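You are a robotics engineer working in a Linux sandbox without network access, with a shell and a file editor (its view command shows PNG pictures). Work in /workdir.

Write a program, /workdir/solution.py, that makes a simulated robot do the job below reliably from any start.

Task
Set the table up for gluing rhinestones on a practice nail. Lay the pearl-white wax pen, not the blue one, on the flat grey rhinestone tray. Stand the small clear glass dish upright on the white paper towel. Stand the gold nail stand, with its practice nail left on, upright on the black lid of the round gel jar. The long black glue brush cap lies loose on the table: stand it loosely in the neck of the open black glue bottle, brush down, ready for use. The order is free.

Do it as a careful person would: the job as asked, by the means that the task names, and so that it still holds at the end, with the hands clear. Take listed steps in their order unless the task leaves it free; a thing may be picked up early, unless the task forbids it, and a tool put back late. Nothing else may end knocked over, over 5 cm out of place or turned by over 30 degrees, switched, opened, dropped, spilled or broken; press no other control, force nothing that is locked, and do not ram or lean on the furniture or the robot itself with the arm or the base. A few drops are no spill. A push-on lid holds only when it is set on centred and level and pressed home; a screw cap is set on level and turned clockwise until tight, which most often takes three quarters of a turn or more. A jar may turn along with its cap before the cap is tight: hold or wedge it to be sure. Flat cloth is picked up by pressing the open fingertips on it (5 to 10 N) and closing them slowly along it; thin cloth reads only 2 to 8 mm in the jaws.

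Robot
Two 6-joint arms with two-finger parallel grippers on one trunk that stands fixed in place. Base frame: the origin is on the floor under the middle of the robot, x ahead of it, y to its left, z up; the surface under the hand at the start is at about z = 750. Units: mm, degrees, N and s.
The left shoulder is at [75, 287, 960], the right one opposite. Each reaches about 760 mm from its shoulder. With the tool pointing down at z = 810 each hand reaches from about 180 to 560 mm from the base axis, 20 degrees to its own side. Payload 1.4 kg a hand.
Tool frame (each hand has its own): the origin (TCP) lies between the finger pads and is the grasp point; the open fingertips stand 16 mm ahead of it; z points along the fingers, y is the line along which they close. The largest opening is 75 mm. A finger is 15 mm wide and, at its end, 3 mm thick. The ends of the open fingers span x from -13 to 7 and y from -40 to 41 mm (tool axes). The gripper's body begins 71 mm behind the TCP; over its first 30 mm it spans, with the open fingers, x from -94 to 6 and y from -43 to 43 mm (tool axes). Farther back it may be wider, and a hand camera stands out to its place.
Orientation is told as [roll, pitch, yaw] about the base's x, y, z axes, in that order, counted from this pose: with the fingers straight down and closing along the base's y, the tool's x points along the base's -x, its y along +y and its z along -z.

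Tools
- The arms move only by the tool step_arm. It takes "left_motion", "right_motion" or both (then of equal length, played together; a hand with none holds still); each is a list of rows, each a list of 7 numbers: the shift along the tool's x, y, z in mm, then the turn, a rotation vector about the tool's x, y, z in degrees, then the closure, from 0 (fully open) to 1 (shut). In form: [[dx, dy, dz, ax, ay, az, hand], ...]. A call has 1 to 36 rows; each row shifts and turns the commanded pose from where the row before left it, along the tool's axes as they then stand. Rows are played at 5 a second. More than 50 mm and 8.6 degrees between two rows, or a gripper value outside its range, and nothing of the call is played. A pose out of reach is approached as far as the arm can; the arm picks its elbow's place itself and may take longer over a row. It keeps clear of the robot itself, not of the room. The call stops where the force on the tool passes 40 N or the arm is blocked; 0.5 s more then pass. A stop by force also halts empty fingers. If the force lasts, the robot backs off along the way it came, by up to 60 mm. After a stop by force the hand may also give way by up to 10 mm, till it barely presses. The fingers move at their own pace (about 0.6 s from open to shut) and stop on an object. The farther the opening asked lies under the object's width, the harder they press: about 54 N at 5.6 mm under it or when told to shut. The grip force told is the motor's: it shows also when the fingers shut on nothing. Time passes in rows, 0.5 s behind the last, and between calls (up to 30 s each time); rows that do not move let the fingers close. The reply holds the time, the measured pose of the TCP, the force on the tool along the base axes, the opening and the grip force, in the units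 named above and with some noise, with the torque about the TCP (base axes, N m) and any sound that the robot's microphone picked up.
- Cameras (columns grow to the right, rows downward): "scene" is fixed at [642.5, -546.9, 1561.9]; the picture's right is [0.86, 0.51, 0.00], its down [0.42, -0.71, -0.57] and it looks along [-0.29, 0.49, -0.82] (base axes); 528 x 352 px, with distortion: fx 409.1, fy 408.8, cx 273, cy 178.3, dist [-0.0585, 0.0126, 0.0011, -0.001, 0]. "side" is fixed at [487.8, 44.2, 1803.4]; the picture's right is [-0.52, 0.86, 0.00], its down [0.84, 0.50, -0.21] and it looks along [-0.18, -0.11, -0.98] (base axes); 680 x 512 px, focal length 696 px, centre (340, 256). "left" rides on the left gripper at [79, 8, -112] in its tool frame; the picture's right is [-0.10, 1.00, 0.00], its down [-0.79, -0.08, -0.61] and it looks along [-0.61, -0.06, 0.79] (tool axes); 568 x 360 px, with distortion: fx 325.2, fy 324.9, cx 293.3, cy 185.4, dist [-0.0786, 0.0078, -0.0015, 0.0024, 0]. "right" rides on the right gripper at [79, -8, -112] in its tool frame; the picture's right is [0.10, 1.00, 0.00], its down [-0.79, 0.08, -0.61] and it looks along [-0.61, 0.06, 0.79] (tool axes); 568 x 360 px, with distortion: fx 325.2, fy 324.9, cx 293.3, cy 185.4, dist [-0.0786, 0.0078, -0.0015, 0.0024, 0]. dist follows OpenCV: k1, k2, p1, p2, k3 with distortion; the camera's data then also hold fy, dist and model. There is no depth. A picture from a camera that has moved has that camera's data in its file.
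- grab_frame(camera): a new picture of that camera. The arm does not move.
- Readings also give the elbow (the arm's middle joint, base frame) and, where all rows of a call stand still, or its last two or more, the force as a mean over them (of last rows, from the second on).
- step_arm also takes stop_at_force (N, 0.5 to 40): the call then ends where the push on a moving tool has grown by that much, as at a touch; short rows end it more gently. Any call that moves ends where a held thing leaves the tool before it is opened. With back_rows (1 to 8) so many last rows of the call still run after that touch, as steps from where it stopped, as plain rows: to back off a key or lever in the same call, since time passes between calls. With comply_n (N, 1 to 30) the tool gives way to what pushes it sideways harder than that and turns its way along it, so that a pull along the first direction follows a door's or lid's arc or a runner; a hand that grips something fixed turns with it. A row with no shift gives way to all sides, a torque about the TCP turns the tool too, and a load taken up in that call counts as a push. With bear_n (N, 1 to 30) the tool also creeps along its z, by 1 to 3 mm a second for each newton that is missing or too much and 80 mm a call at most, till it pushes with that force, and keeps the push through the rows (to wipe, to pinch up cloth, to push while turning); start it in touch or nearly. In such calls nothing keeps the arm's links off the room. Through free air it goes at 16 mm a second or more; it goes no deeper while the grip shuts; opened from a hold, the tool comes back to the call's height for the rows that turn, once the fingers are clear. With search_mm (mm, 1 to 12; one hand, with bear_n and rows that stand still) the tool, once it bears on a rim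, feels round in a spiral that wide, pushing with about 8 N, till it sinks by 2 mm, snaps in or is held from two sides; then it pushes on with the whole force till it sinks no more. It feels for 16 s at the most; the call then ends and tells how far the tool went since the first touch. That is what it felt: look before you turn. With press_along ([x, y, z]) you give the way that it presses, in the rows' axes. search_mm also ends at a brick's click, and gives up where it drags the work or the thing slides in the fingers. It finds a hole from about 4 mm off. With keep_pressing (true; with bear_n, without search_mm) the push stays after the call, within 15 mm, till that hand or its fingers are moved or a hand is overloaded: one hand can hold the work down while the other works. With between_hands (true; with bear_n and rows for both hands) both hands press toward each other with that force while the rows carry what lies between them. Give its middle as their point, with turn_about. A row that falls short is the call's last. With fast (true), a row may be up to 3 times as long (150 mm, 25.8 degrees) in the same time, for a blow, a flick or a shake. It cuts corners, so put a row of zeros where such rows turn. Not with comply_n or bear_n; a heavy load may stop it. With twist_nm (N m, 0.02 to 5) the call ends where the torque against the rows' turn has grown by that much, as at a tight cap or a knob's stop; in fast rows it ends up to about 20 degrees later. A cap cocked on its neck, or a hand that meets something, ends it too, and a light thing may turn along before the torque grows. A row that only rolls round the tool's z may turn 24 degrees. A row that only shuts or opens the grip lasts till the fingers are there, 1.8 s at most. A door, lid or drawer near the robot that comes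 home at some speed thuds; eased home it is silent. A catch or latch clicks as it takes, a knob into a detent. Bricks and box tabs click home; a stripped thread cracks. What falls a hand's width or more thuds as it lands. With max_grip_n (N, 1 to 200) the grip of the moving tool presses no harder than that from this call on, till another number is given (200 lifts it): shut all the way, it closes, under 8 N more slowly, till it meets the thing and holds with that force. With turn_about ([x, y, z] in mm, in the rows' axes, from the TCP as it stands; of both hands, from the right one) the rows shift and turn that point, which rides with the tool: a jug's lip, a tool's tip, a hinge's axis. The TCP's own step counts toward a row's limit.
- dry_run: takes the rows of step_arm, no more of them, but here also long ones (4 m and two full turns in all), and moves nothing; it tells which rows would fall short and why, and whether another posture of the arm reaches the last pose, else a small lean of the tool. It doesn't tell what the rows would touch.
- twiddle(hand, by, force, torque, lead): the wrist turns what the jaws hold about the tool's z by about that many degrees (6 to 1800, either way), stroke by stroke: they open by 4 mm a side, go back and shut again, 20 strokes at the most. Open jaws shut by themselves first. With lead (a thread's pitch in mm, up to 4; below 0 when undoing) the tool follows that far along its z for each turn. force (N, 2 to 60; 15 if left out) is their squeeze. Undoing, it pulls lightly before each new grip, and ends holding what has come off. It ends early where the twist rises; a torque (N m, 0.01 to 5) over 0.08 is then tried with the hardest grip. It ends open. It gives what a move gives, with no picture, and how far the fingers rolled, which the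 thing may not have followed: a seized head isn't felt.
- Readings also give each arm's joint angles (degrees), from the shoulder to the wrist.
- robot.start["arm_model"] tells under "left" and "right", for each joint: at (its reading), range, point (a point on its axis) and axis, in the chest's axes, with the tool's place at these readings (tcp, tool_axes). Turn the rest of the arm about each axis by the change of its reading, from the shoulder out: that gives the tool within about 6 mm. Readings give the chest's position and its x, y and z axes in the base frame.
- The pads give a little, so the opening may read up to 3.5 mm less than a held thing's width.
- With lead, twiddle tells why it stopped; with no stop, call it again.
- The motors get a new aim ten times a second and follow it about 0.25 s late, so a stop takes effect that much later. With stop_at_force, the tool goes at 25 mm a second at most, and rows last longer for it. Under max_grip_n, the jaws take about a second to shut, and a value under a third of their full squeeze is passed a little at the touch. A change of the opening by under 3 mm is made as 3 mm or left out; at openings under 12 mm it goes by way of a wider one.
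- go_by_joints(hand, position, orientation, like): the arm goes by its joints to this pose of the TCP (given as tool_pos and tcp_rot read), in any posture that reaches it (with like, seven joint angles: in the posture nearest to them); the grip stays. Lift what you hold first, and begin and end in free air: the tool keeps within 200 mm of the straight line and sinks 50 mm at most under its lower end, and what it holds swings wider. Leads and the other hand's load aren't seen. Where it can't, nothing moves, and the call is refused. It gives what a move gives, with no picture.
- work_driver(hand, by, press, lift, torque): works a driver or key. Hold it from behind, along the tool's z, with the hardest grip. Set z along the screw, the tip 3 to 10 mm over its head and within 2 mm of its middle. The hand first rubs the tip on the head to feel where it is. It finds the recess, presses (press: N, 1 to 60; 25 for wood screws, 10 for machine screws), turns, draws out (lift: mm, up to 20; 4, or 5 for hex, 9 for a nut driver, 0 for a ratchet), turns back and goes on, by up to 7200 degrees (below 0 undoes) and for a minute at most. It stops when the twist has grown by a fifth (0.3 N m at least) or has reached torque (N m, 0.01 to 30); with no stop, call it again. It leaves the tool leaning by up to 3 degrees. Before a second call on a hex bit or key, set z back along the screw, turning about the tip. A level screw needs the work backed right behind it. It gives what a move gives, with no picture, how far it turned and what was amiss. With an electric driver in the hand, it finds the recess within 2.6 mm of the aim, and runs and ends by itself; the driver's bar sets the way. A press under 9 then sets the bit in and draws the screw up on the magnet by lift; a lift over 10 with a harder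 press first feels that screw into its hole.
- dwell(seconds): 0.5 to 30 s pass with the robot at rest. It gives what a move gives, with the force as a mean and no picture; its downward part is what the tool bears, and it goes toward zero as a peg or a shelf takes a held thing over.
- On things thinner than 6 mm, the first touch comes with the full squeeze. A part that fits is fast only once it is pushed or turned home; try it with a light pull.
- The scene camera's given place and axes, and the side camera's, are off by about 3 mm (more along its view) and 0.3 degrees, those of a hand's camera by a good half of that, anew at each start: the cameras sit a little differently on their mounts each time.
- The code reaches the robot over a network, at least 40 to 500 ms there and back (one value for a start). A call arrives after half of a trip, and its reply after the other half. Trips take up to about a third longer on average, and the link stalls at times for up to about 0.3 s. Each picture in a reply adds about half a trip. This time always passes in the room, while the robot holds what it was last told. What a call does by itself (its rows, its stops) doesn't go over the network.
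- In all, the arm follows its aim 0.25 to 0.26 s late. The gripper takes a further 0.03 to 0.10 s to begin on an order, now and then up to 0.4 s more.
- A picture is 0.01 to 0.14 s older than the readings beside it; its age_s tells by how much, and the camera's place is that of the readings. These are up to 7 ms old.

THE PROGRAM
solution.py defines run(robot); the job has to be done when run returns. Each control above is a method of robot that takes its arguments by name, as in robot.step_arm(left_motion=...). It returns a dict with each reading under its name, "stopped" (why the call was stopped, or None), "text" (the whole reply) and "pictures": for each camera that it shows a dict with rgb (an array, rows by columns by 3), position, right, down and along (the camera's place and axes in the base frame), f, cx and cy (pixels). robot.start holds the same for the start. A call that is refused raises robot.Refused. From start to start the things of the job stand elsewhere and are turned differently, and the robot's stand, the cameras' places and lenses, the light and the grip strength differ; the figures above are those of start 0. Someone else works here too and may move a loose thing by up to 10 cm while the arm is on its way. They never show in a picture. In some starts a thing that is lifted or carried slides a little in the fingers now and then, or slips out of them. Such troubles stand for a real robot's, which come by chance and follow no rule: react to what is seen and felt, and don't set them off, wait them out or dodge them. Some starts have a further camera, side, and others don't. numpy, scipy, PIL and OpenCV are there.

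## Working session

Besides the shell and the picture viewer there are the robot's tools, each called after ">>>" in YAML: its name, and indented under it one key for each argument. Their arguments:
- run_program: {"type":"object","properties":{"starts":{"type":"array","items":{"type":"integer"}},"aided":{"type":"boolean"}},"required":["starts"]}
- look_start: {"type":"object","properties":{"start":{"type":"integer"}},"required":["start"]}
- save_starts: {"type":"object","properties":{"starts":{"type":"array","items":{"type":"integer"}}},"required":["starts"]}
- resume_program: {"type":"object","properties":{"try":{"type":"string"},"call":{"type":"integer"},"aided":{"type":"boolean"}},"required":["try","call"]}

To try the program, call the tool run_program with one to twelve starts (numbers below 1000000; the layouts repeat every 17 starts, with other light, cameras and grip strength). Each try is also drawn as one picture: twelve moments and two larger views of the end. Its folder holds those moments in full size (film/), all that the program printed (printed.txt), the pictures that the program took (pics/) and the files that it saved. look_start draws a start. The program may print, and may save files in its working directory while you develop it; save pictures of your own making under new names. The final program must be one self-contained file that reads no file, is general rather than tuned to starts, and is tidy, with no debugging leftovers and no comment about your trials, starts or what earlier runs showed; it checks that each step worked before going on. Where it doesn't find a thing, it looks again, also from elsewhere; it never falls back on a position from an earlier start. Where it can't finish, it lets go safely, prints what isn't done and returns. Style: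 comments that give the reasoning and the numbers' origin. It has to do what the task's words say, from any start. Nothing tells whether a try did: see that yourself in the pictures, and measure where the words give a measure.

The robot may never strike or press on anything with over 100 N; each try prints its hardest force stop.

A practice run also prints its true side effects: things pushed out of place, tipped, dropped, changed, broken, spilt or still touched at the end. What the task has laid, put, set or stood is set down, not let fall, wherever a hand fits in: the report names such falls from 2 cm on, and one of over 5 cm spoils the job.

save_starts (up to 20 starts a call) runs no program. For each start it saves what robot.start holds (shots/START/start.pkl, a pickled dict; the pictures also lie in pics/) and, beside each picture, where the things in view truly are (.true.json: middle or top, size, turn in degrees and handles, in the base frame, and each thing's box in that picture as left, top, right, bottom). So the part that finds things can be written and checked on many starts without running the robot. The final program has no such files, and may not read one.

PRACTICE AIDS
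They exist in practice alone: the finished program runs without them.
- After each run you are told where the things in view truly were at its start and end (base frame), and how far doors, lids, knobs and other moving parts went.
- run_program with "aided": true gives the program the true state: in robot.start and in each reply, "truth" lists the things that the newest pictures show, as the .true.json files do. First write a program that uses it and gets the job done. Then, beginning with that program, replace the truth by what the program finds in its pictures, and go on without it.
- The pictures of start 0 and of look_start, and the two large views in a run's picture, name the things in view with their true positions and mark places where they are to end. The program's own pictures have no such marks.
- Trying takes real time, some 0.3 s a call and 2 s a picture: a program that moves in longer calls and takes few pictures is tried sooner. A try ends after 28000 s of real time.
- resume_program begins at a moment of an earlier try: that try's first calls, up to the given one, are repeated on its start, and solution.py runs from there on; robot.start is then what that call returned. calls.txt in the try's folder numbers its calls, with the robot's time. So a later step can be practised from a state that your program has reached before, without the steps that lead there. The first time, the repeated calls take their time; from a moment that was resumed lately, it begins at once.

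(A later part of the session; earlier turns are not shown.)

```bash
cd /workdir; cat src/a_core.py
```

```text
import copy
import heapq
from itertools import islice

import cv2
import numpy as np
from scipy.optimize import minimize
from scipy.spatial import ConvexHull, cKDTree
from scipy.spatial.transform import Rotation

TABLE = 750.0                       # height of the table top; defines the height of the world frame
UP = np.array([0.0, 0.0, 1.0])
DOWN = np.diag([-1.0, 1.0, -1.0])   # tool axes with the fingers straight down, closing along y


# ---------------------------------------------------------------------------------------------
# Geometry. A pose is a 4 x 4 matrix; lengths are in mm and angles in degrees.
# ---------------------------------------------------------------------------------------------

def unit(v):
    return v / (np.linalg.norm(v, axis=-1, keepdims=True) + 1e-12)


def turn(rotvec):
    return cv2.Rodrigues(np.radians(np.asarray(rotvec, float)))[0]


def turn_of(rot):
    return Rotation.from_matrix(rot).as_rotvec(degrees=True)


def pose(position, rot):
    m = np.eye(4)
    m[:3, :3], m[:3, 3] = rot, position
    return m


def apply(m, points):
    return np.asarray(points, float) @ m[:3, :3].T + m[:3, 3]


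def nudged(m, delta):
    """The pose shifted by delta[:3] and turned about its own origin by delta[3:] (world axes)."""
    return pose(m[:3, 3] + delta[:3], turn(delta[3:]) @ m[:3, :3])


def raised(m, height):
    return pose(m[:3, 3] + height * UP, m[:3, :3])


def backed(m, distance):
    """The tool pose drawn back along the fingers."""
    return pose(m[:3, 3] - distance * m[:3, 2], m[:3, :3])


def gap(a, b):
    """The nudge that takes pose b to pose a."""
    return np.r_[a[:3, 3] - b[:3, 3], turn_of(a[:3, :3] @ b[:3, :3].T)]


def attitude(heading, tilt=0.0, roll=0.0):
    """Tool axes for a hand that faces `heading`, its fingers tilted that way from straight down."""
    return turn([0, 0, heading]) @ turn([0, -tilt, 0]) @ turn([roll, 0, 0]) @ DOWN


def angles_of(rot):
    """The heading, tilt and roll of these tool axes."""
    return Rotation.from_matrix(rot @ DOWN).as_euler("ZYX", degrees=True) * [1, -1, 1]


def level(heading):
    return np.array([np.cos(np.radians(heading)), np.sin(np.radians(heading)), 0.0])


def bearing(v):
    return np.degrees(np.arctan2(v[1], v[0]))


def wrap(angle, period=360.0):
    return (angle + period / 2) % period - period / 2


def box(xs, ys, zs):
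    return np.array([[x, y, z] for x in xs for y in ys for z in zs], float)


def skin(pieces, pitch):
    """Points about a pitch apart all over the surface of convex pieces."""
    points = []
    for piece in pieces:
        for a, b, c in piece[ConvexHull(piece).simplices]:
            count = int(np.linalg.norm([b - a, c - b, a - c], axis=1).max() / pitch) + 1
            i, j = np.divide(np.tril_indices(count + 1), count)
            points.append(a + np.outer(i, b - a) + np.outer(j, c - b))
    points = np.concatenate(points)
    return points[np.unique((points / pitch).round(), axis=0, return_index=True)[1]]


# ---------------------------------------------------------------------------------------------
# Kinematics, and the difference between what the motors read and where the hand truly is.
# ---------------------------------------------------------------------------------------------

JOINTS = [0, 1, 3, 4, 5, 6]         # the third of the seven readings is a dummy


class Chain:
    """One arm's kinematics from the robot's own model, with an error model learnt in the run."""

    # The errors: joint zeros, base shift, tool shift, base tilt, tool turn and joint gains (degrees
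    # per 100 degrees). The wrist carries most of the manual's 2 to 6 degrees, and the base shift
    # goes with it. The means are the arms' sag, from calibrating them against the table.
    MEAN = np.r_[0, 0.7, 0, 0, 0, 0, 0, 0, -3, 0, 0, -2, 0, -1.15, 0, 0, 0, -0.5, 0, -0.5, -1, -0.9, 0]
    SPREAD = np.r_[0.7, 0.7, 0.7, 4, 3, 3, [25] * 3, [2] * 3, [0.3] * 2, [0.3] * 3, [0.4] * 6]

    def __init__(self, start, side):
        model = start["arm_model"][side]
        chest = pose(start["chest position"], np.transpose(start["chest axes"]))
        self.home = np.array(model["at"])[JOINTS]
        self.points = apply(chest, np.array(model["point"])[JOINTS])
        self.axes = unit(np.array(model["axis"])[JOINTS] @ chest[:3, :3].T)
        axes = Rotation.from_matrix(np.transpose(model["tool_axes"])).as_matrix()
        self.tool = chest @ pose(model["tcp"], axes)
        # Stay off the stops by more than the joints' lag, and well off the stretched elbow.
        self.low, self.high = np.array(model["range"])[JOINTS].T + [[5, 5, 25, 5, 8, 6], [-5, -5, -15, -5, -8, -6]]
        self.error = self.MEAN.copy()
        self.information = np.diag(self.SPREAD ** -2.0)

    def links(self, q):
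        """The tool's pose, and a point and the axis of each joint."""
        m, points, axes = np.eye(4), [], []
        for point, axis, angle in zip(self.points, self.axes, q - self.home):
            points.append(apply(m, point))
            axes.append(m[:3, :3] @ axis)
            rot = turn(axis * angle)
            m = m @ pose(point - rot @ point, rot)
        return m @ self.tool, np.array(points), np.array(axes)

    def read(self, q):
        """The pose that the robot reads at these joint angles."""
        return self.links(q)[0]

    def true(self, q, error=None):
        """The pose that the tool truly has at these readings."""
        e = self.error if error is None else error
        m = self.read(q + e[:6] + e[17:] * (q - self.home) / 100) @ pose(e[9:12], turn(e[14:17]))
        base, lean = self.points[0], turn([e[12], e[13], 0])
        return pose(base - lean @ base + e[6:9], lean) @ m

    def sensitivity(self, q, mount):
        """How the pose of something mounted on the tool changes with each error (6 rows)."""
        here = self.true(q) @ mount
        steps = 0.01 * np.eye(len(self.error))
        return np.transpose([gap(self.true(q, self.error + s) @ mount, here) for s in steps]) / 0.01

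    def solve(self, goal, q, forward=None, bounded=True):
        """Joint readings, found from q on, that put the tool at goal; and the miss in mm."""
        forward = forward or self.true
        weight = np.array([1, 1, 1, 3, 3, 3.0])     # a degree counts as 3 mm
        for _ in range(40):
            miss = gap(goal, forward(q)) * weight
            tool, points, axes = self.links(q)
            jacobian = np.vstack([np.radians(np.cross(axes, tool[:3, 3] - points)).T, axes.T])
            jacobian *= weight[:, None]
            step = np.linalg.solve(jacobian.T @ jacobian + 0.01 * np.eye(6), jacobian.T @ miss)
            new = q + step * min(1.0, 20 / (np.abs(step).max() + 1e-9))
            new = np.clip(new, self.low, self.high) if bounded else new
            q, moved = new, np.abs(new - q).max()
            if moved < 0.005:
                break
        return q, np.linalg.norm(miss)


# ---------------------------------------------------------------------------------------------
# Pictures.
# ---------------------------------------------------------------------------------------------

# Outline of the finger on the +y side, in tool axes with y counted from its gripping face: two
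# convex pieces (slim tip, thick root), measured from the hand cameras' pictures.
FINGER = [np.array([[6, 0, 16.5], [6, 3, 16.5], [-3, 0, 16.5], [-3, 3, 16.5],
                    [6, 0, -10], [6, 8, -10], [-27, 0, -10], [-27, 8, -10]]),
          np.array([[6, 0, -10], [6, 8, -10], [-27, 0, -10], [-27, 8, -10], [6, 3, -50], [6, 25, -50],
                    [6, 3, -68], [6, 26, -68], [-70, 0, -68], [-70, 26, -68]])]
RAIL = box((-60, 7), (-45, 45), (-80, -59))
# The gripper's body and the wrist behind it, the camera's housing and the bracket that carries it.
HOUSING = [box((-94, 6), (-45, 45), (-190, -71)), box((57, 103), (-30, 30), (-138, -92)),
           box((6, 57), (-18, 18), (-138, -105))]


def finger_pieces(opening):
    return [(piece + [0, opening / 2, 0]) * [1, side, 1] for side in (-1, 1) for piece in FINGER]


def sample(image, uv):
    """Bilinear look-up at any array of pixel positions; NaN outside the picture."""
    flat = np.clip(uv.reshape(-1, 2), -9, 9999).astype(np.float32)
    count = len(flat)
    flat = np.pad(flat, ((0, -count % 1024), (0, 0))).reshape(-1, 1024, 2)
    values = cv2.remap(image, flat, None, cv2.INTER_LINEAR, borderValue=(np.nan,) * 4)
    return values.reshape(-1, *image.shape[2:])[:count].reshape(uv.shape[:-1] + image.shape[2:])


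class View:
    """An undistorted hand-camera picture with the camera's pose (x right, y down, z ahead)."""

    BORDER = 16     # pixels added all round, to hold the corners that undistorting pushes out

    def __init__(self, picture, side, q, opening, mount, tool):
        self.side, self.q, self.opening, self.mount = side, q, opening, mount
        self.pose = tool @ mount
        given = np.array([[picture["f"], 0, picture["cx"]],
                          [0, picture.get("fy", picture["f"]), picture["cy"]], [0, 0, 1.0]])
        self.lens = given + self.BORDER * np.array([[0, 0, 1], [0, 0, 1], [0, 0, 0]])
        size = tuple(np.array(picture["rgb"].shape[1::-1]) + 2 * self.BORDER)
        distortion = np.array(picture.get("dist", np.zeros(5)), float)
        maps = cv2.initUndistortRectifyMap(given, distortion, None, self.lens, size, cv2.CV_32FC1)
        self.rgb = cv2.remap(picture["rgb"], *maps, cv2.INTER_CUBIC, borderMode=cv2.BORDER_REPLICATE)
        self.clear = cv2.remap(np.ones(picture["rgb"].shape[:2], np.uint8), *maps, cv2.INTER_NEAREST) > 0
        self.clear = self.without(tool, finger_pieces(opening) + [RAIL]).clear
        self.cache = {}

    @property
    def eye(self):
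        return self.pose[:3, 3]

    @property
    def tool(self):
        return self.pose @ np.linalg.inv(self.mount)

    def project(self, points):
        local = (np.asarray(points, float) - self.eye) @ self.pose[:3, :3]
        return (local / np.maximum(local[..., 2:], 1.0)) @ self.lens[:2].T

    def rays(self, uv):
        return np.c_[uv, np.ones(len(uv))] @ np.linalg.inv(self.lens).T @ self.pose[:3, :3].T

    def without(self, at, pieces, margin=3):
        """A copy that leaves out what these convex pieces cover at that pose, and a margin in pixels."""
        view, mask = copy.copy(self), np.zeros(self.clear.shape, np.uint8)
        for piece in pieces:
            hull = cv2.convexHull(np.clip(self.project(apply(at, piece)), -5000, 5000).round().astype(np.int32))
            cv2.polylines(cv2.fillConvexPoly(mask, hull, 1), [hull], True, 1, 2 * margin)
        view.clear, view.cache = self.clear & (mask == 0), {}
        return view

    def wood(self):
        """Pixels with the orange-brown of the table, under any of the cameras' colour casts."""
        r, g, b = cv2.split(cv2.GaussianBlur(self.rgb.astype(np.float32), (0, 0), 1.0) + 1)
        return (self.clear & (g > 0.5 * r) & (g < 0.92 * r) & (b > 0.36 * g) & (b < 0.88 * g)
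                & (r > 50) & (g < 235))

    def flatten(self, image, pitch, height=TABLE, border=0.0):
        """The image as it falls on a level plane: rows run along x and columns along y of AREA."""
        corner = np.r_[AREA[0], height] - self.eye
        grid = self.lens @ self.pose[:3, :3].T @ np.transpose([[0, pitch, 0], [pitch, 0, 0], corner])
        rows, columns = ((AREA[1] - AREA[0]) / pitch).astype(int)
        flat = cv2.warpPerspective(image, grid, (columns, rows), borderValue=(border,) * 4,
                                   flags=cv2.INTER_LINEAR | cv2.WARP_INVERSE_MAP)
        behind = np.add.outer(np.arange(rows) * grid[2, 1], np.arange(columns) * grid[2, 0]) < 1 - grid[2, 2]
        flat[behind] = border
        return flat


# ---------------------------------------------------------------------------------------------
# The table's wood grain as the reference for the cameras' true poses.
# ---------------------------------------------------------------------------------------------

AREA = np.array([[150.0, -580.0], [760.0, 620.0]])      # all of the table that the hands can reach


def grain(view):
    """The view's wood grain on a 1 mm grid with its contrast evened out, and a weight for each cell."""
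    bright = np.log(view.rgb[..., 1].astype(np.float32) + 0.5 * view.rgb[..., 0] + 10).astype(np.float32)
    wood = cv2.erode(view.wood().astype(np.float32), np.ones((3, 3)))
    x, y = (np.arange(AREA[0, k], AREA[1, k], dtype=np.float32) - view.eye[k] for k in (0, 1))
    height = view.eye[2] - TABLE
    pixel = (np.add.outer(x * x, y * y) + height ** 2) / (height * view.lens[0, 0])     # its length, mm
    mask = ((view.flatten(wood, 1.0) > 0.99) & (pixel < 2.6)).astype(np.float32)

    def smooth(image, sigma):
        return cv2.GaussianBlur(image * mask, (0, 0), sigma) / (cv2.GaussianBlur(mask, (0, 0), sigma) + 1e-4)

    flat = view.flatten(bright, 1.0)
    band = smooth(flat, 1.0) - smooth(flat, 5.0)        # drops pixel noise, and shadows and sheen
    band *= mask / np.sqrt(smooth(band * band, 4.0) + 0.008 ** 2)
    return band, (mask / np.maximum(pixel, 0.8) ** 2).astype(np.float32)


def match_grain(a, b, reach):
    """Places (n x 2 x 2) of 40 mm patches of grain a and where they lie, within reach, in grain b."""
    half, pairs = 20, []
    edge = half + reach
    cover = np.minimum(*(cv2.blur((g[1] > 0).astype(np.float32), (2 * half, 2 * half)) for g in (a, b)))
    for i, j in np.argwhere(cover[edge:-edge:half, edge:-edge:half] > 0.5) * half + edge:
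        patch = np.s_[i - half:i + half, j - half:j + half]
        fit = cv2.matchTemplate(b[0][i - edge:i + edge, j - edge:j + edge], a[0][patch], cv2.TM_CCORR_NORMED)
        u, v = np.unravel_index(fit.argmax(), fit.shape)
        if fit[u, v] < 0.35 or min(u, v) == 0 or max(u, v) == 2 * reach:
            continue
        s = fit[u - 1:u + 2, v - 1:v + 2]               # a parabola through the peak refines it
        mixed = (s[0, 0] + s[2, 2] - s[0, 2] - s[2, 0]) / 4
        bend = -np.array([[s[0, 1] + s[2, 1] - 2 * s[1, 1], mixed], [mixed, s[1, 0] + s[1, 2] - 2 * s[1, 1]]])
        if np.linalg.eigvalsh(bend)[0] > 1e-3:
            fine = np.linalg.solve(bend, [(s[2, 1] - s[0, 1]) / 2, (s[1, 2] - s[1, 0]) / 2])
            place = AREA[0] + [i - half, j - half] + np.argwhere(a[1][patch] > 0).mean(0)
            pairs.append([place, place + [u - reach, v - reach] + np.clip(fine, -1, 1)])
    pairs = np.array(pairs, np.float32).reshape(-1, 2, 2)
    if len(pairs) < 8:
        return pairs[:0]
    agree = cv2.findHomography(pairs[:, 0], pairs[:, 1], cv2.RANSAC, 2.0)[1].ravel() > 0
    return pairs[agree] if agree.sum() >= max(8, 0.3 * len(pairs)) else pairs[:0]


def sight_lines(camera, places):
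    """Places on the table as directions in the camera's own axes, which a new pose doesn't change."""
    return (np.c_[places, np.full(len(places), TABLE)] - camera[:3, 3]) @ camera[:3, :3]


def footfalls(view, lines):
    """Where sight lines meet the table."""
    rays = lines @ view.pose[:3, :3].T
    return view.eye[:2] + rays[:, :2] * (TABLE - view.eye[2]) / rays[:, 2:]


def slides(view, places):
    """How the footfalls at these places move with a nudge of the camera (n x 2 x 6)."""
    rays = np.c_[places, np.full(len(places), TABLE)] - view.eye
    moves = np.concatenate([np.broadcast_to(np.eye(3), (len(rays), 3, 3)),
                            np.radians(np.cross(np.eye(3), rays[:, None]))], 1)
    return (moves[..., :2] - moves[..., 2:] * (rays[:, :2] / rays[:, 2:])[:, None]).transpose(0, 2, 1)


class TableMap:
    """Builds a map of the grain from a survey, then locates each new picture on it."""

    MATCH = 0.7                                         # scatter of a patch match, mm
    PLAY = np.array([0.6, 0.6, 0.5, 0.1, 0.1, 0.12])    # what the error model leaves open, mm and degrees

    def __init__(self, chains):
        self.chains, self.views, self.ties = chains, [], {}
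        self.total = self.weight = 0

    def add(self, view):
        """Take a survey picture in: tie it to the earlier ones and adjust them all."""
        self.views.append(view)
        self.tie(len(self.views) - 1, 20)
        self.adjust()

    def grain_of(self, index):
        view = self.views[index]
        if np.abs(gap(view.pose, view.cache.get("drawn at", np.eye(4)))).max() > 0.3:
            view.cache.update({"grain": grain(view), "drawn at": view.pose})
        return view.cache["grain"]

    def tie(self, i, reach):
        """Match picture i with the five others that share the most table with it."""
        masks = [view.flatten(view.wood().astype(np.float32), 8.0) for view in self.views]
        shared = [(masks[i] * mask).sum() * (j != i) for j, mask in enumerate(masks)]
        for j in np.argsort(shared)[::-1][:min(5, len(shared) - 1)]:
            pairs = match_grain(self.grain_of(i), self.grain_of(j), reach)
            self.ties.pop((j, i), None)
            if len(pairs):
                self.ties[i, j] = [sight_lines(self.views[k].cache["drawn at"], pairs[:, n])
                                   for n, k in enumerate((i, j))]

    def adjust(self):
        """Bundle adjustment of the survey's camera poses together with both arms' errors."""
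        count, size = len(self.views), len(Chain.SPREAD)
        at = {side: 6 * count + k * size + np.arange(size) for k, side in enumerate(self.chains)}
        for scale in (8, 3, 1, 1, 1):                   # outliers are shut out step by step
            normal = np.zeros((6 * count + 2 * size,) * 2)
            pull = np.zeros(len(normal))

            def observe(index, jacobian, miss, weight):
                jacobian = jacobian * weight[:, None]
                normal[np.ix_(index, index)] += jacobian.T @ jacobian
                pull[index] -= jacobian.T @ (miss * weight)

            for (i, j), lines in self.ties.items():
                a, b = footfalls(self.views[i], lines[0]), footfalls(self.views[j], lines[1])
                # Both slides are taken at one place, or shrinking the whole scene would seem to help.
                da, db = (slides(self.views[k], (a + b) / 2) for k in (i, j))
                weight = 1 / np.hypot(scale * self.MATCH, np.linalg.norm(a - b, axis=1))
                observe(np.r_[6 * i:6 * i + 6, 6 * j:6 * j + 6], np.dstack([da, -db]).reshape(-1, 12),
                        (a - b).ravel(), np.repeat(weight, 2))
            for i, view in enumerate(self.views):
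                chain = self.chains[view.side]
                observe(np.r_[6 * i:6 * i + 6, at[view.side]],
                        np.c_[np.eye(6), -chain.sensitivity(view.q, view.mount)],
                        gap(view.pose, chain.true(view.q) @ view.mount), 1 / self.PLAY)
            for side, chain in self.chains.items():
                observe(at[side], np.eye(size), chain.error - Chain.MEAN, 1 / Chain.SPREAD)
                # The fingertips lie within some millimetres of their reading: that anchors the map.
                observe(at[side], chain.sensitivity(chain.home, np.eye(4))[:3],
                        gap(chain.true(chain.home), chain.read(chain.home))[:3], np.full(3, 1 / 4))
            covariance = np.linalg.inv(normal)
            step = covariance @ pull
            for i, view in enumerate(self.views):
                view.pose = nudged(view.pose, step[6 * i:6 * i + 6])
            for side, chain in self.chains.items():
                chain.error = chain.error + step[at[side]]
                chain.information = np.linalg.inv(covariance[np.ix_(at[side], at[side])])

    def finish(self):
        """Match all survey pictures once more at their adjusted poses, and fuse them into the map."""
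        self.ties = {}
        for i in range(len(self.views)):
            self.tie(i, 8)
        self.adjust()
        tied = {k for pair in self.ties for k in pair}
        self.views = [view for k, view in enumerate(self.views) if k in tied]
        for view in self.views:
            view.cache.clear()
            self.draw(grain(view))

    def draw(self, piece):
        self.total, self.weight = self.total + piece[0] * piece[1], self.weight + piece[1]

    def locate(self, view):
        """Refine a new picture's pose on the map and learn from it. Tells whether that worked."""
        chain, expected = self.chains[view.side], view.pose
        known = self.total / (self.weight + 1e-3), self.weight
        sensitivity = chain.sensitivity(view.q, view.mount)
        spread = sensitivity @ np.linalg.solve(chain.information, sensitivity.T)
        prior = np.linalg.inv(spread + np.diag((2 * self.PLAY) ** 2))
        for reach in (12, 4):
            piece = grain(view)
            pairs = match_grain(piece, known, reach)
            if not len(pairs):
                view.pose = expected
                return False
            lines = sight_lines(view.pose, pairs[:, 0])
            for scale in (4, 2, 1, 1):
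                miss = footfalls(view, lines) - pairs[:, 1]
                weight = np.repeat(1 / np.hypot(scale * self.MATCH, np.linalg.norm(miss, axis=1)), 2)
                jacobian = slides(view, pairs[:, 1]).reshape(-1, 6) * weight[:, None]
                seen = jacobian.T @ jacobian
                pull = jacobian.T @ (miss.ravel() * weight) + prior @ gap(view.pose, expected)
                view.pose = nudged(view.pose, -np.linalg.solve(seen + prior, pull))
            if np.median(np.linalg.norm(pairs[:, 0] - pairs[:, 1], axis=1)) < 1.0:
                break
        trust = np.linalg.inv(np.linalg.inv(seen + 1e-3 * np.eye(6)) + np.diag(self.PLAY ** 2))
        chain.information = chain.information + sensitivity.T @ trust @ sensitivity
        chain.error = chain.error + np.linalg.solve(chain.information,
                                                    sensitivity.T @ trust @ gap(view.pose, expected))
        self.draw(grain(view))
        return True
```

```bash
cd /workdir; cat src/b_things.py
```

```text
# ---------------------------------------------------------------------------------------------
# Colours. They are judged against the wood nearby, which takes out the light and the camera's cast.
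# ---------------------------------------------------------------------------------------------

def tones(view):
    """Log brightness, blueness and greenness of each pixel, less those of the wood around it."""
    r, g, b = cv2.split(np.log(cv2.GaussianBlur(view.rgb.astype(np.float32), (0, 0), 0.6) + 6))
    wood = cv2.erode(view.wood().astype(np.float32), np.ones((5, 5)))
    tone = np.dstack([g, b - r, g - (r + b) / 2, np.ones_like(g)])
    around = cv2.resize(tone * wood[..., None], None, fx=1 / 8, fy=1 / 8, interpolation=cv2.INTER_AREA)
    around = cv2.GaussianBlur(around, (0, 0), 4) + 0.01 * around.mean((0, 1)) + 1e-9
    return cv2.split(tone[..., :3] - cv2.resize(around[..., :3] / around[..., 3:], g.shape[::-1]))


def likeness(view, colour):
    """How much each pixel is of that colour, 0 to 1; NaN where the hand is in the way.

    Each limit lies half way between the wood (0, 0, 0) and the thing as measured in pictures:
    white (0.5, 0.45, 0), grey (0.2, 0.5, -0.05), black (-1.3, 0.4, -0.05), the glossy lid
    (-0.5, 0.55, -0.05), gold (0.3, -0.2, 0.15). The pink cushion has a greenness under -0.15.
    """
    if not view.cache:
        bright, blue, green = tones(view)

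        def over(value, limit, softness):
            return 0.5 + 0.5 * np.tanh((value - limit) / softness)

        neutral = over(blue, 0.18, 0.1) * over(green, -0.13, 0.04)
        ridge = cv2.morphologyEx(bright + blue / 2, cv2.MORPH_TOPHAT, np.ones((11, 11)))
        images = {"pale": neutral * over(bright, -0.3, 0.15),
                  "white": neutral * over(bright - blue, -0.2, 0.2),
                  "grey": neutral * over(bright, -0.4, 0.15) * over(blue - bright, 0.1, 0.15),
                  "streak": over(ridge, 0.12, 0.07) * over(blue, 0.08, 0.08),
                  "black": over(-bright, 0.6, 0.25),
                  "dark": np.maximum(over(-bright, 0.7, 0.2), over(blue, 0.25, 0.1) * over(-bright, 0.15, 0.15)),
                  "gold": over(green, 0.06, 0.04),
                  "wood": over(-abs(blue), -0.17, 0.05) * over(-abs(green), -0.05, 0.02) * over(bright, -0.8, 0.2)}
        view.cache = {name: np.where(view.clear, image, np.nan).astype(np.float16) for name, image in images.items()}
    return view.cache[colour].astype(np.float32)


# ---------------------------------------------------------------------------------------------
# The things of the job: convex pieces, each with its colour (None: too changeable to be of use).
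# ---------------------------------------------------------------------------------------------

def lathe(colour, *profile, lying=False):
    """A round body through (place along the axis, radius) pairs; the axis is z, or x if it lies."""
    around = np.linspace(0, 2 * np.pi, 24, endpoint=False)
    rings = [np.c_[r * np.cos(around), r * np.sin(around), np.full(24, s)] for s, r in profile]
    return [(colour, np.roll(np.r_[a, b], int(lying), 1)) for a, b in zip(rings, rings[1:])]


def slab(colour, length, width, height):
    return [(colour, box((-0.5, 0.5), (-0.5, 0.5), (0, 1)) * [length, width, height])]


def stencil(pieces, project, shape, colour):
    """A mask of where pieces of that colour (or all of them) show; later pieces cover earlier ones."""
    mask = np.zeros(shape, np.uint8)
    for own, points in pieces:
        hull = cv2.convexHull(np.clip(project(points) * 16, -1e6, 1e6).astype(np.int32))
        cv2.fillConvexPoly(mask, hull, int(colour in (own, "all")), shift=4)
    return mask


class Thing:
    """A thing's shape and its pose as last seen."""

    def __init__(self, name, pieces, heights, period=None, rest=0.0):
        self.name, self.pieces, self.pose = name, pieces, None
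        self.heights = heights      # of the cross-sections by which it is searched for
        self.period = period        # the turn on the table after which it looks the same; None if round
        self.rest = rest            # height of its origin over what it rests on
        self.shape = [points for _, points in pieces]
        self.points, self.skin = np.concatenate(self.shape), skin(self.shape, 3.0)
        self.colours = sorted({colour for colour, _ in pieces if colour})

    @property
    def place(self):
        return self.pose[:3, 3]

    def resting(self, x, y, yaw):
        return pose([x, y, TABLE + self.rest], turn([0, 0, yaw]))

    def candidates(self, views, near=None, count=3):
        """The likeliest poses on the table, each with the share of bare wood around it.

        The thing's cross-sections are slid over the views' fused top view at their heights.
        """
        pitch, size = 2.0, 101
        layers = []
        for height in self.heights:
            cut = [(c, p) for c, p in self.pieces if p[:, 2].min() <= height - self.rest <= p[:, 2].max()]
            layers += [(cut, c, fuse(views, c, pitch, TABLE + height)) for c in {c for c, _ in cut if c}]
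        wood = np.minimum(3 * fuse(views, "wood", pitch, TABLE), 1)     # few views see behind a thing
        best, best_yaw, best_free = np.full((3, *wood.shape), -9.0)
        for yaw in np.arange(0, self.period or 1, 4):
            def drawn(pieces, colour="all", margin=0):
                axes = turn([0, 0, yaw])[[1, 0]].T / pitch
                mask = stencil(pieces, lambda p: p @ axes + size // 2, (size, size), colour)
                return cv2.dilate(mask, np.ones((2 * margin + 1,) * 2)).astype(np.float32)

            score, ring = 0, drawn(self.pieces, margin=5) - drawn(self.pieces, margin=1)
            free = cv2.filter2D(wood, -1, ring / ring.sum(), borderType=cv2.BORDER_CONSTANT)
            free = cv2.dilate(free, np.ones((21, 21)))      # so that the table's edge doesn't push the peak
            for cut, colour, top in layers:
                inside, ring = drawn(cut, colour), drawn(cut, colour, 4) * (1 - drawn(cut, margin=1))
                score += cv2.filter2D(top, -1, inside / inside.sum() - ring / ring.sum()) * free ** 2
            better = score > best
            best[better], best_yaw[better], best_free[better] = score[better], yaw, free[better]
        places = AREA[0] + pitch * np.dstack(np.indices(best.shape))
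        likely = plausible(places, near)
        best *= likely
        found = []
        for _ in range(count):
            cell = np.unravel_index(best.argmax(), best.shape)
            found.append((self.resting(*places[cell], best_yaw[cell]), best_free[cell] * likely[cell]))
            best[np.linalg.norm(places - places[cell], axis=2) < max(25, np.ptp(self.points[:, 0]) / 2)] = -9
        return found

    def shown(self, view, at):
        """The share of the thing that the view shows."""
        seen = sample(view.clear.astype(np.float32), view.project(apply(at, self.points)))
        return np.nan_to_num(seen).mean()

    def fit(self, views, start, freedom=None):
        """The pose near start at which its outline best covers its colours, and how well it does.

        freedom holds the allowed nudges as rows; if left out, the thing slides on a level surface.
        """
        if freedom is None:
            freedom = np.eye(6)[[0, 1, 5] if self.period else [0, 1]]
        fine, windows = 3, []       # masks are drawn three times as fine as the picture
        for view in views:
            outline = view.project(apply(start, self.points))
            scale = view.lens[0, 0] / np.linalg.norm(start[:3, 3] - view.eye)       # pixels a mm
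            low = np.maximum(outline.min(0) - 12 * scale, 0)
            high = np.minimum(outline.max(0) + 12 * scale, view.clear.shape[::-1])
            if (high - low).min() > 4:
                grid = np.dstack(np.meshgrid(*(np.arange(a, b, 1 / fine) for a, b in zip(low, high))))
                windows += [(view, low, scale, colour, sample(likeness(view, colour), grid)) for colour in self.colours]
        votes = [np.nan_to_num(image - 0.5) for *_, image in windows]

        def masks(at, only=None):
            for view, low, _, colour, image in windows:
                yield stencil(self.pieces, lambda p: (view.project(apply(at, p)) - low) * fine, image.shape, only or colour)

        def cost(x):
            at = nudged(start, x @ freedom)
            return 20 * x @ x - sum(cv2.mean(v, m)[0] * cv2.countNonZero(m) for v, m in zip(votes, masks(at)))

        x = np.zeros(len(freedom))
        for stride in (2.5, 0.7):
            simplex = x + stride * np.eye(len(x) + 1, len(x), -1)
            x = minimize(cost, x, method="Nelder-Mead", options={"initial_simplex": simplex, "xatol": 0.08, "fatol": np.inf}).x
        best = nudged(start, x @ freedom)
        # The quality is how much more of the colour there is on the thing than in a 4 mm band round it.
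        on, off = {colour: [] for colour in self.colours}, {colour: [] for colour in self.colours}
        for (_, _, scale, colour, image), mask, body in zip(windows, masks(best), masks(best, "all")):
            band = cv2.distanceTransform(1 - mask, cv2.DIST_L2, 3) < 4 * scale * fine
            on[colour].append(image[(mask > 0) & np.isfinite(image)])
            off[colour].append(image[band & (body == 0) & np.isfinite(image)])

        def share(values):
            values = np.concatenate(values + [[]])
            return values.sum() / (len(values) + 20 * fine ** 2)

        contrasts = [max(share(on[colour]) - share(off[colour]), 0) for colour in self.colours]
        return best, np.prod(contrasts) ** (1 / len(contrasts))

    def edges(self, view, at, freedom):
        """For points all round the outline: how much of an edge the picture shows at each step of a
        quarter pixel across it, and by how many steps each of the nudges moves the point."""
        fine, points = 4, apply(at, self.skin)
        shown = view.project(points)
        low = shown.min(0) - 8
        shape = (fine * (np.ptp(shown, axis=0) + 16)).astype(int)[::-1]
        body, black = (stencil(self.pieces, lambda p: (view.project(apply(at, p)) - low) * fine, shape, colour)
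                       for colour in ("all", "black"))
        contour = max(cv2.findContours(body, cv2.RETR_EXTERNAL, cv2.CHAIN_APPROX_NONE)[0], key=len)[:, 0]
        outward = unit((np.roll(contour, -6, 0) - np.roll(contour, 6, 0))[::fine] @ [[0, 1], [-1, 0]])
        contour = contour[::fine]
        pixels = low + contour / fine
        image = np.where(view.clear[..., None], view.rgb, np.nan).astype(np.float32)
        across = sample(image, pixels[:, None] + outward[:, None] * np.arange(-163, 164)[:, None] / fine)
        rise = across[:, 6:] - across[:, :-6]
        # A black part is darker than what is behind it; the pale stem may be lighter or darker.
        black = black[contour[:, 1], contour[:, 0], None] > 0
        edge = np.where(black, np.maximum(rise.mean(2), 0), abs(rise).mean(2))
        edge /= cv2.dilate(np.nan_to_num(edge), np.ones((1, 21))) + 12      # a clear edge now counts about 1
        edge /= 1 + black * (across[:, :-6].mean(2) / (0.8 * np.nanmedian(image))) ** 4
        seen, edge = np.isfinite(edge[:, 160]), np.nan_to_num(edge - 0.15)  # grain and noise give 0.15
        anchors = self.skin[cKDTree(shown).query(pixels)[1]]
        moves = [view.project(apply(nudged(at, 0.1 * nudge), anchors)) - view.project(apply(at, anchors)) for nudge in freedom]
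        return edge, 10 * fine * (np.array(moves) * outward).sum(2).T, seen

    def align(self, sightings, freedom):
        """The nudge that best lays the outline on the pictures' edges, and the share of it that it finds.

        Each sighting is a view and the pose that the thing should have in it. The rows of freedom
        are likely sizes of the nudge. Unlike fit, this doesn't rely on wood behind the thing.
        """
        edge, moves, seen = map(np.concatenate, zip(*(self.edges(view, at, freedom) for view, at in sightings)))
        random, rows = np.random.default_rng(0), np.arange(len(edge))
        mean, spread = np.zeros(len(freedom)), np.eye(len(freedom))
        for _ in range(20):         # draw many nudges, and close in on the best of them
            tries = random.multivariate_normal(mean, spread, 1500)
            found = edge[rows, np.clip(tries @ moves.T + 160.5, 0, 320).astype(int)]
            best = np.argsort(2 * (tries ** 2).sum(1) - found.sum(1))[:50]
            mean, spread = tries[best].mean(0), 1.5 * np.cov(tries[best].T)
        return mean @ freedom, found[best[0]].sum() / (seen.sum() + 10)

    def search(self, views, near=None):
        """The best of the candidates, each fitted in the nearest views that show it, and its quality."""
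        results = []
        for start, free in self.candidates(views, near):
            ranked = sorted(views, key=lambda v: np.linalg.norm(v.eye - start[:3, 3]) / (self.shown(v, start) + 0.01) ** 2)
            found, quality = self.fit(ranked[:4], start)
            results.append((found, quality * free))
        return sorted(results, key=lambda result: -result[1])


def plausible(places, near):
    """A weight for finding a thing there: within 100 mm of where it was, or else in front of the robot."""
    middle, reach = ([380, 0], 420) if near is None else (near[:2], 125)
    return np.minimum(1, reach / (np.linalg.norm(places - middle, axis=-1) + 1)) ** 2


def fuse(views, colour, pitch, height):
    """The views' mean likeness to the colour on a level plane, near views counting most."""
    total, weight = 0, 0.05
    for view in views:
        flat = view.flatten(likeness(view, colour), pitch, height, np.nan)
        x, y = (AREA[0, k] + pitch * np.arange(flat.shape[k]) - view.eye[k] for k in (0, 1))
        near = np.isfinite(flat) * 300 ** 2 / (np.add.outer(x * x, y * y) + (view.eye[2] - height) ** 2)
        total, weight = total + np.nan_to_num(flat) * near, weight + near
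    return (total / weight).astype(np.float32)


def make_things():
    """Sizes are measured from close pictures; origins lie under the middle, or on the axis if it lies."""
    return [
        Thing("pen", lathe(None, (-72, 1), (-46, 5), (54, 5), lying=True) + lathe("white", (-42, 3.6), (42, 3.6), lying=True)
              + lathe("white", (54, 4.6), (72, 1), lying=True), [5], 360, 5.0),
        Thing("tray", slab("grey", 89, 61, 8), [5], 180),
        Thing("dish", lathe(None, (0, 18.5), (28, 20.8)) + lathe("streak", (27, 20.8), (28, 20.8))
              + lathe("pale", (27, 17.3), (28, 17.3)), [27.5]),
        Thing("towel", slab("white", 120, 110, 1), [1], 180),
        Thing("stand", lathe(None, (0, 16), (2.5, 16)) + lathe("gold", (2.5, 16), (6, 6)) + lathe(None, (6, 4.5), (32, 4.5))
              + lathe(None, (32, 9), (36, 9)), [4]),
        Thing("jar", lathe(None, (0, 26), (8, 30), (24, 30), (32, 25)) + lathe("dark", (32, 25.5), (45, 25.5)), [40]),
        Thing("cap", lathe("black", (47.5, 6.8), (46, 7.4), (0, 7.2), (-3.5, 7.7), (-7.2, 9), lying=True)
              + lathe("pale", (-7.2, 1.2), (-37, 1.2), (-47.5, 1.9), lying=True), [8.5], 360, 8.5),
        Thing("bottle", lathe("black", (0, 12.4), (5, 12.7), (15, 9), (38, 10.8), (43, 9), (45, 5.8), (56.2, 5.8)), [4, 25, 42]),
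    ]
```

```bash
cd /workdir; cat src/c_arm.py
```

```text
# ---------------------------------------------------------------------------------------------
# Moving one arm. Goals are true poses; the commands are the readings that go with them.
# ---------------------------------------------------------------------------------------------

class Setback(Exception):
    """A step didn't go as planned; the message tells what was seen or felt."""


def camera_pose(picture):
    axes = np.transpose([picture["right"], picture["down"], picture["along"]])
    return pose(picture["position"], Rotation.from_matrix(axes).as_matrix())


class Arm:
    WIDEST = 75.0                                       # largest opening of the gripper
    TRUNK = skin([RAIL] + HOUSING, 7.0)
    FINGER = skin(FINGER, 4.0)
    SLACK = np.array([0.2, 0.6, 0.3, 0.2, 0.2, 0.2])    # how far each joint trails its command, measured
    GAIN = np.array([0.6, 0.6, 0.7, 0.3, 0.3, 0.3])     # share of a miss that one correction takes up

    def __init__(self, robot, side):
        self.robot, self.side, self.outward = robot, side, 1 if side == "left" else -1
        self.chain = Chain(robot.start, side)
        self.q, self.opening, self.drift = self.chain.home, self.WIDEST, np.zeros(6)
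        self.load = self.hold = None        # the thing in the hand, and its pose in the tool's frame
        self.other = None                   # the other arm, whose readings come with each reply
        self.take(robot.start)
        self.aim = self.q                   # the joint angles that are commanded
        self.mount = np.linalg.inv(self.chain.read(self.q)) @ camera_pose(robot.start["pictures"][side])

    def take(self, reply):
        rot = Rotation.from_euler("xyz", reply[self.side + "_tcp_rot"], degrees=True).as_matrix() @ DOWN
        near = np.array(reply[self.side + "_joint angles"])[JOINTS]
        self.q = self.chain.solve(pose(reply[self.side + "_tool_pos"], rot), near, self.chain.read, False)[0]
        self.width = reply[self.side + "_width"]

    def true(self, q):
        return nudged(self.chain.true(q), self.drift)

    @property
    def here(self):
        return self.true(self.q)

    def fingers(self, opening):
        return np.concatenate([(self.FINGER + [0, opening / 2, 0]) * [1, side, 1] for side in (-1, 1)])

    @property
    def hand(self):
        return np.r_[self.TRUNK, self.fingers(self.width)]

    def view(self, picture=None):
        picture = picture or self.robot.grab_frame(camera=self.side)["pictures"][self.side]
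        return View(picture, self.side, self.q, self.width, self.mount, self.chain.true(self.q))

    def stance(self, m):
        """A pose as position, heading, tilt and roll, the heading within half a turn of the arm's."""
        heading, tilt, roll = angles_of(m[:3, :3])
        azimuth = bearing(m[:3, 3] - self.chain.points[0])
        return np.r_[m[:3, 3], azimuth + wrap(heading - azimuth), tilt, roll]

    def guess(self, goal):
        """Joint angles near enough to the goal for the solver to start from."""
        azimuth = bearing(goal[:3, 3] - self.chain.points[0])
        twist = wrap(angles_of(goal[:3, :3])[0] - azimuth)
        return np.array([self.outward * -azimuth, 20, 95, 50, 90, self.outward * twist])

    def reaches(self, goal, elbow=0):
        """The stops act on the true angles and the robot's own check on the read ones: try both."""
        solutions = (self.chain.solve(goal, self.guess(goal), forward) for forward in (self.chain.read, self.chain.true))
        return all(miss < 0.5 and q[2] > elbow for q, miss in solutions)

    def way(self, start, goal, step):
        """Evenly spaced poses from start (left out) to goal, a step or a fifth of it in degrees apart."""
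        a, b = self.stance(start), self.stance(goal)
        count = int(max(np.linalg.norm((b - a)[:3]) / step, np.abs(b - a)[3:].sum() / (step / 5))) + 1
        return [pose(s[:3], attitude(*s[3:])) for s in np.linspace(a, b, count + 1)[1:]]

    def play(self, aims, rest=2, **options):
        """Command these joint angles row by row, then rest for so many rows."""
        rows = []
        for aim in aims + [aims[-1] if aims else self.aim] * rest:
            step = np.linalg.inv(self.chain.read(self.aim)) @ self.chain.read(aim)
            rows.append([*map(float, np.r_[step[:3, 3], turn_of(step[:3, :3])]), 1 - self.opening / self.WIDEST])
            self.aim = aim
        for first in range(0, len(rows), 36):
            reply = self.robot.step_arm(**{self.side + "_motion": rows[first:first + 36]}, **options)
            self.take(reply)
            self.other.take(reply)
            if reply["stopped"] or "out of reach" in reply["text"]:
                self.aim = self.q
                raise Setback(f"the {self.side} arm was stopped: {reply['stopped'] or 'out of reach'}")

    def move(self, *goals, step=30.0, rest=2):
        """Go through the goals in straight lines, or as near to them as the arm reaches.

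        Each joint's command is given the lead that overcomes its friction, built up quickly where
        the joint turns round. The lead is capped, so a blocked hand presses with a few newtons only.
        """
        aims, q, lead = [], self.q, np.clip(self.aim - self.q, -self.SLACK - 0.9, self.SLACK + 0.9)
        for goal in goals:
            end = self.chain.read(self.chain.solve(goal, self.guess(goal), self.true)[0])
            for m in self.way(self.chain.read(q), end, step):
                change = self.chain.solve(m, q, self.chain.read)[0] - q
                lead = lead + change * np.clip((self.SLACK - np.sign(change) * lead) / (abs(change) + 1e-9), -0.2, 2)
                q = q + change
                aims.append(q + lead)
        self.play(aims, rest)

    def shift(self, delta, point=(0, 0, 0)):
        """Nudge the hand; it turns about that point of the tool."""
        pivot = pose(point, np.eye(3))
        self.move(nudged(self.here @ pivot, np.array(delta, float)) @ np.linalg.inv(pivot), step=2.6)

    def miss(self, goal, point=(0, 0, 0)):
        pivot = pose(point, np.eye(3))
        return gap(goal @ pivot, self.here @ pivot)

    def steer(self, goal, tolerance=1.0, point=(0, 0, 0)):
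        """Correct until a point of the tool rests where it would at goal. Tells whether it does.

        Each start of a motion scatters by some 0.4 mm, so the corrections are damped and repeated.
        """
        for _ in range(14):
            miss = self.miss(goal, point)
            if np.linalg.norm(miss[:2]) < tolerance and abs(miss[2]) < 1.5:
                return True
            self.shift(miss * self.GAIN, point)
        return False

    def land(self, goal, point=(0, 0, 0), depth=6.0):
        """Sink toward goal until the hand or its load rests on something; tell how far above goal.

        The force reading is too rough for a touch, but the joints give 2 mm for each newton: the
        hand rests where three steps of 2.5 mm have hardly moved it.
        """
        heights = [np.inf] * 3 + [-self.miss(goal, point)[2]]
        while heights[-4] - heights[-1] > 1.5 and heights[-1] > -depth:
            step = self.miss(goal, point) * self.GAIN
            step[2] = -2.5
            self.shift(step, point)
            heights.append(-self.miss(goal, point)[2])
            note("   land", heights[-1], self.miss(goal, point))
        return heights[-1]

    def grip(self, opening, **options):
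        """Work the jaws. That shakes the joints loose, so first drop the lead, or the hand would jump."""
        self.play([self.q], 1)
        self.opening = opening
        self.play([], 3, **options)


# ---------------------------------------------------------------------------------------------
# Keeping clear of what stands on the table.
# ---------------------------------------------------------------------------------------------

def near_edge(views):
    """The x of the table's edge toward the robot: from there on, a third of each row is wood."""
    wood = sum(view.flatten(view.wood().astype(np.float32), 4.0) > 0.9 for view in views)
    return AREA[0, 0] + 4.0 * np.argmax((wood > 2).mean(1) > 0.3)


def clutter(views, things, edge):
    """Points that fill whatever else stands on the table: the space that no view sees wood through."""
    pitch, masks = 4.0, []
    for view in views:
        known = view.clear
        for thing in things:
            outline = stencil(thing.pieces, lambda p: view.project(apply(thing.pose, p)), known.shape, "all")
            known = known & (cv2.dilate(outline, np.ones((9, 9))) == 0)
        masks.append(np.where(known, view.wood() & (likeness(view, "wood") > 0.5), np.nan).astype(np.float32))
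    levels, standing, top = np.arange(2, 90, 6), True, 0
    for height in levels:
        flat = np.array([view.flatten(mask, pitch, TABLE + height, np.nan) for view, mask in zip(views, masks)])
        wood, seen = (flat > 0.9).sum(0), np.isfinite(flat).sum(0)
        solid = (wood <= seen / 8) & (seen > 1)
        solid[:int((edge + 16 - AREA[0, 0]) / pitch)] = False
        standing &= solid       # higher up, what stands on nothing is only space that no view saw
        top = np.where(standing | (solid & (height < 30)), height, top)
    _, blots, sizes, _ = cv2.connectedComponentsWithStats(np.uint8(top > 0))
    top[sizes[blots, cv2.CC_STAT_AREA] < 4] = 0         # specks of deep shadow
    # The polish bottles' copper caps pass for wood, so all that is 32 mm high may be as tall as they are.
    top[cv2.dilate(np.uint8(top >= 32), np.ones((2, 2))) > 0] = levels[-1]
    cells = np.argwhere(top[..., None] >= levels)
    return np.c_[AREA[0] + pitch * cells[:, :2], TABLE + levels[cells[:, 2]]]


class Room:
    """Tells how far a hand stays from the obstacles."""

    AMPLE = 30.0    # more room than this makes no difference

    def __init__(self, points):
        self.tree, self.top = cKDTree(points), points[:, 2].max()

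    def distance(self, points):
        points = points[points[:, 2] < self.top + self.AMPLE]
        return self.tree.query(points, distance_upper_bound=self.AMPLE)[0].min(initial=self.AMPLE)

    def clearance(self, tool, tips):
        """The room round the hand; tips are the points of its fingers and its load, which may touch the table."""
        trunk = apply(tool, Arm.TRUNK)
        return min(self.distance(np.r_[trunk, apply(tool, tips)]), trunk[:, 2].min() - TABLE)
```

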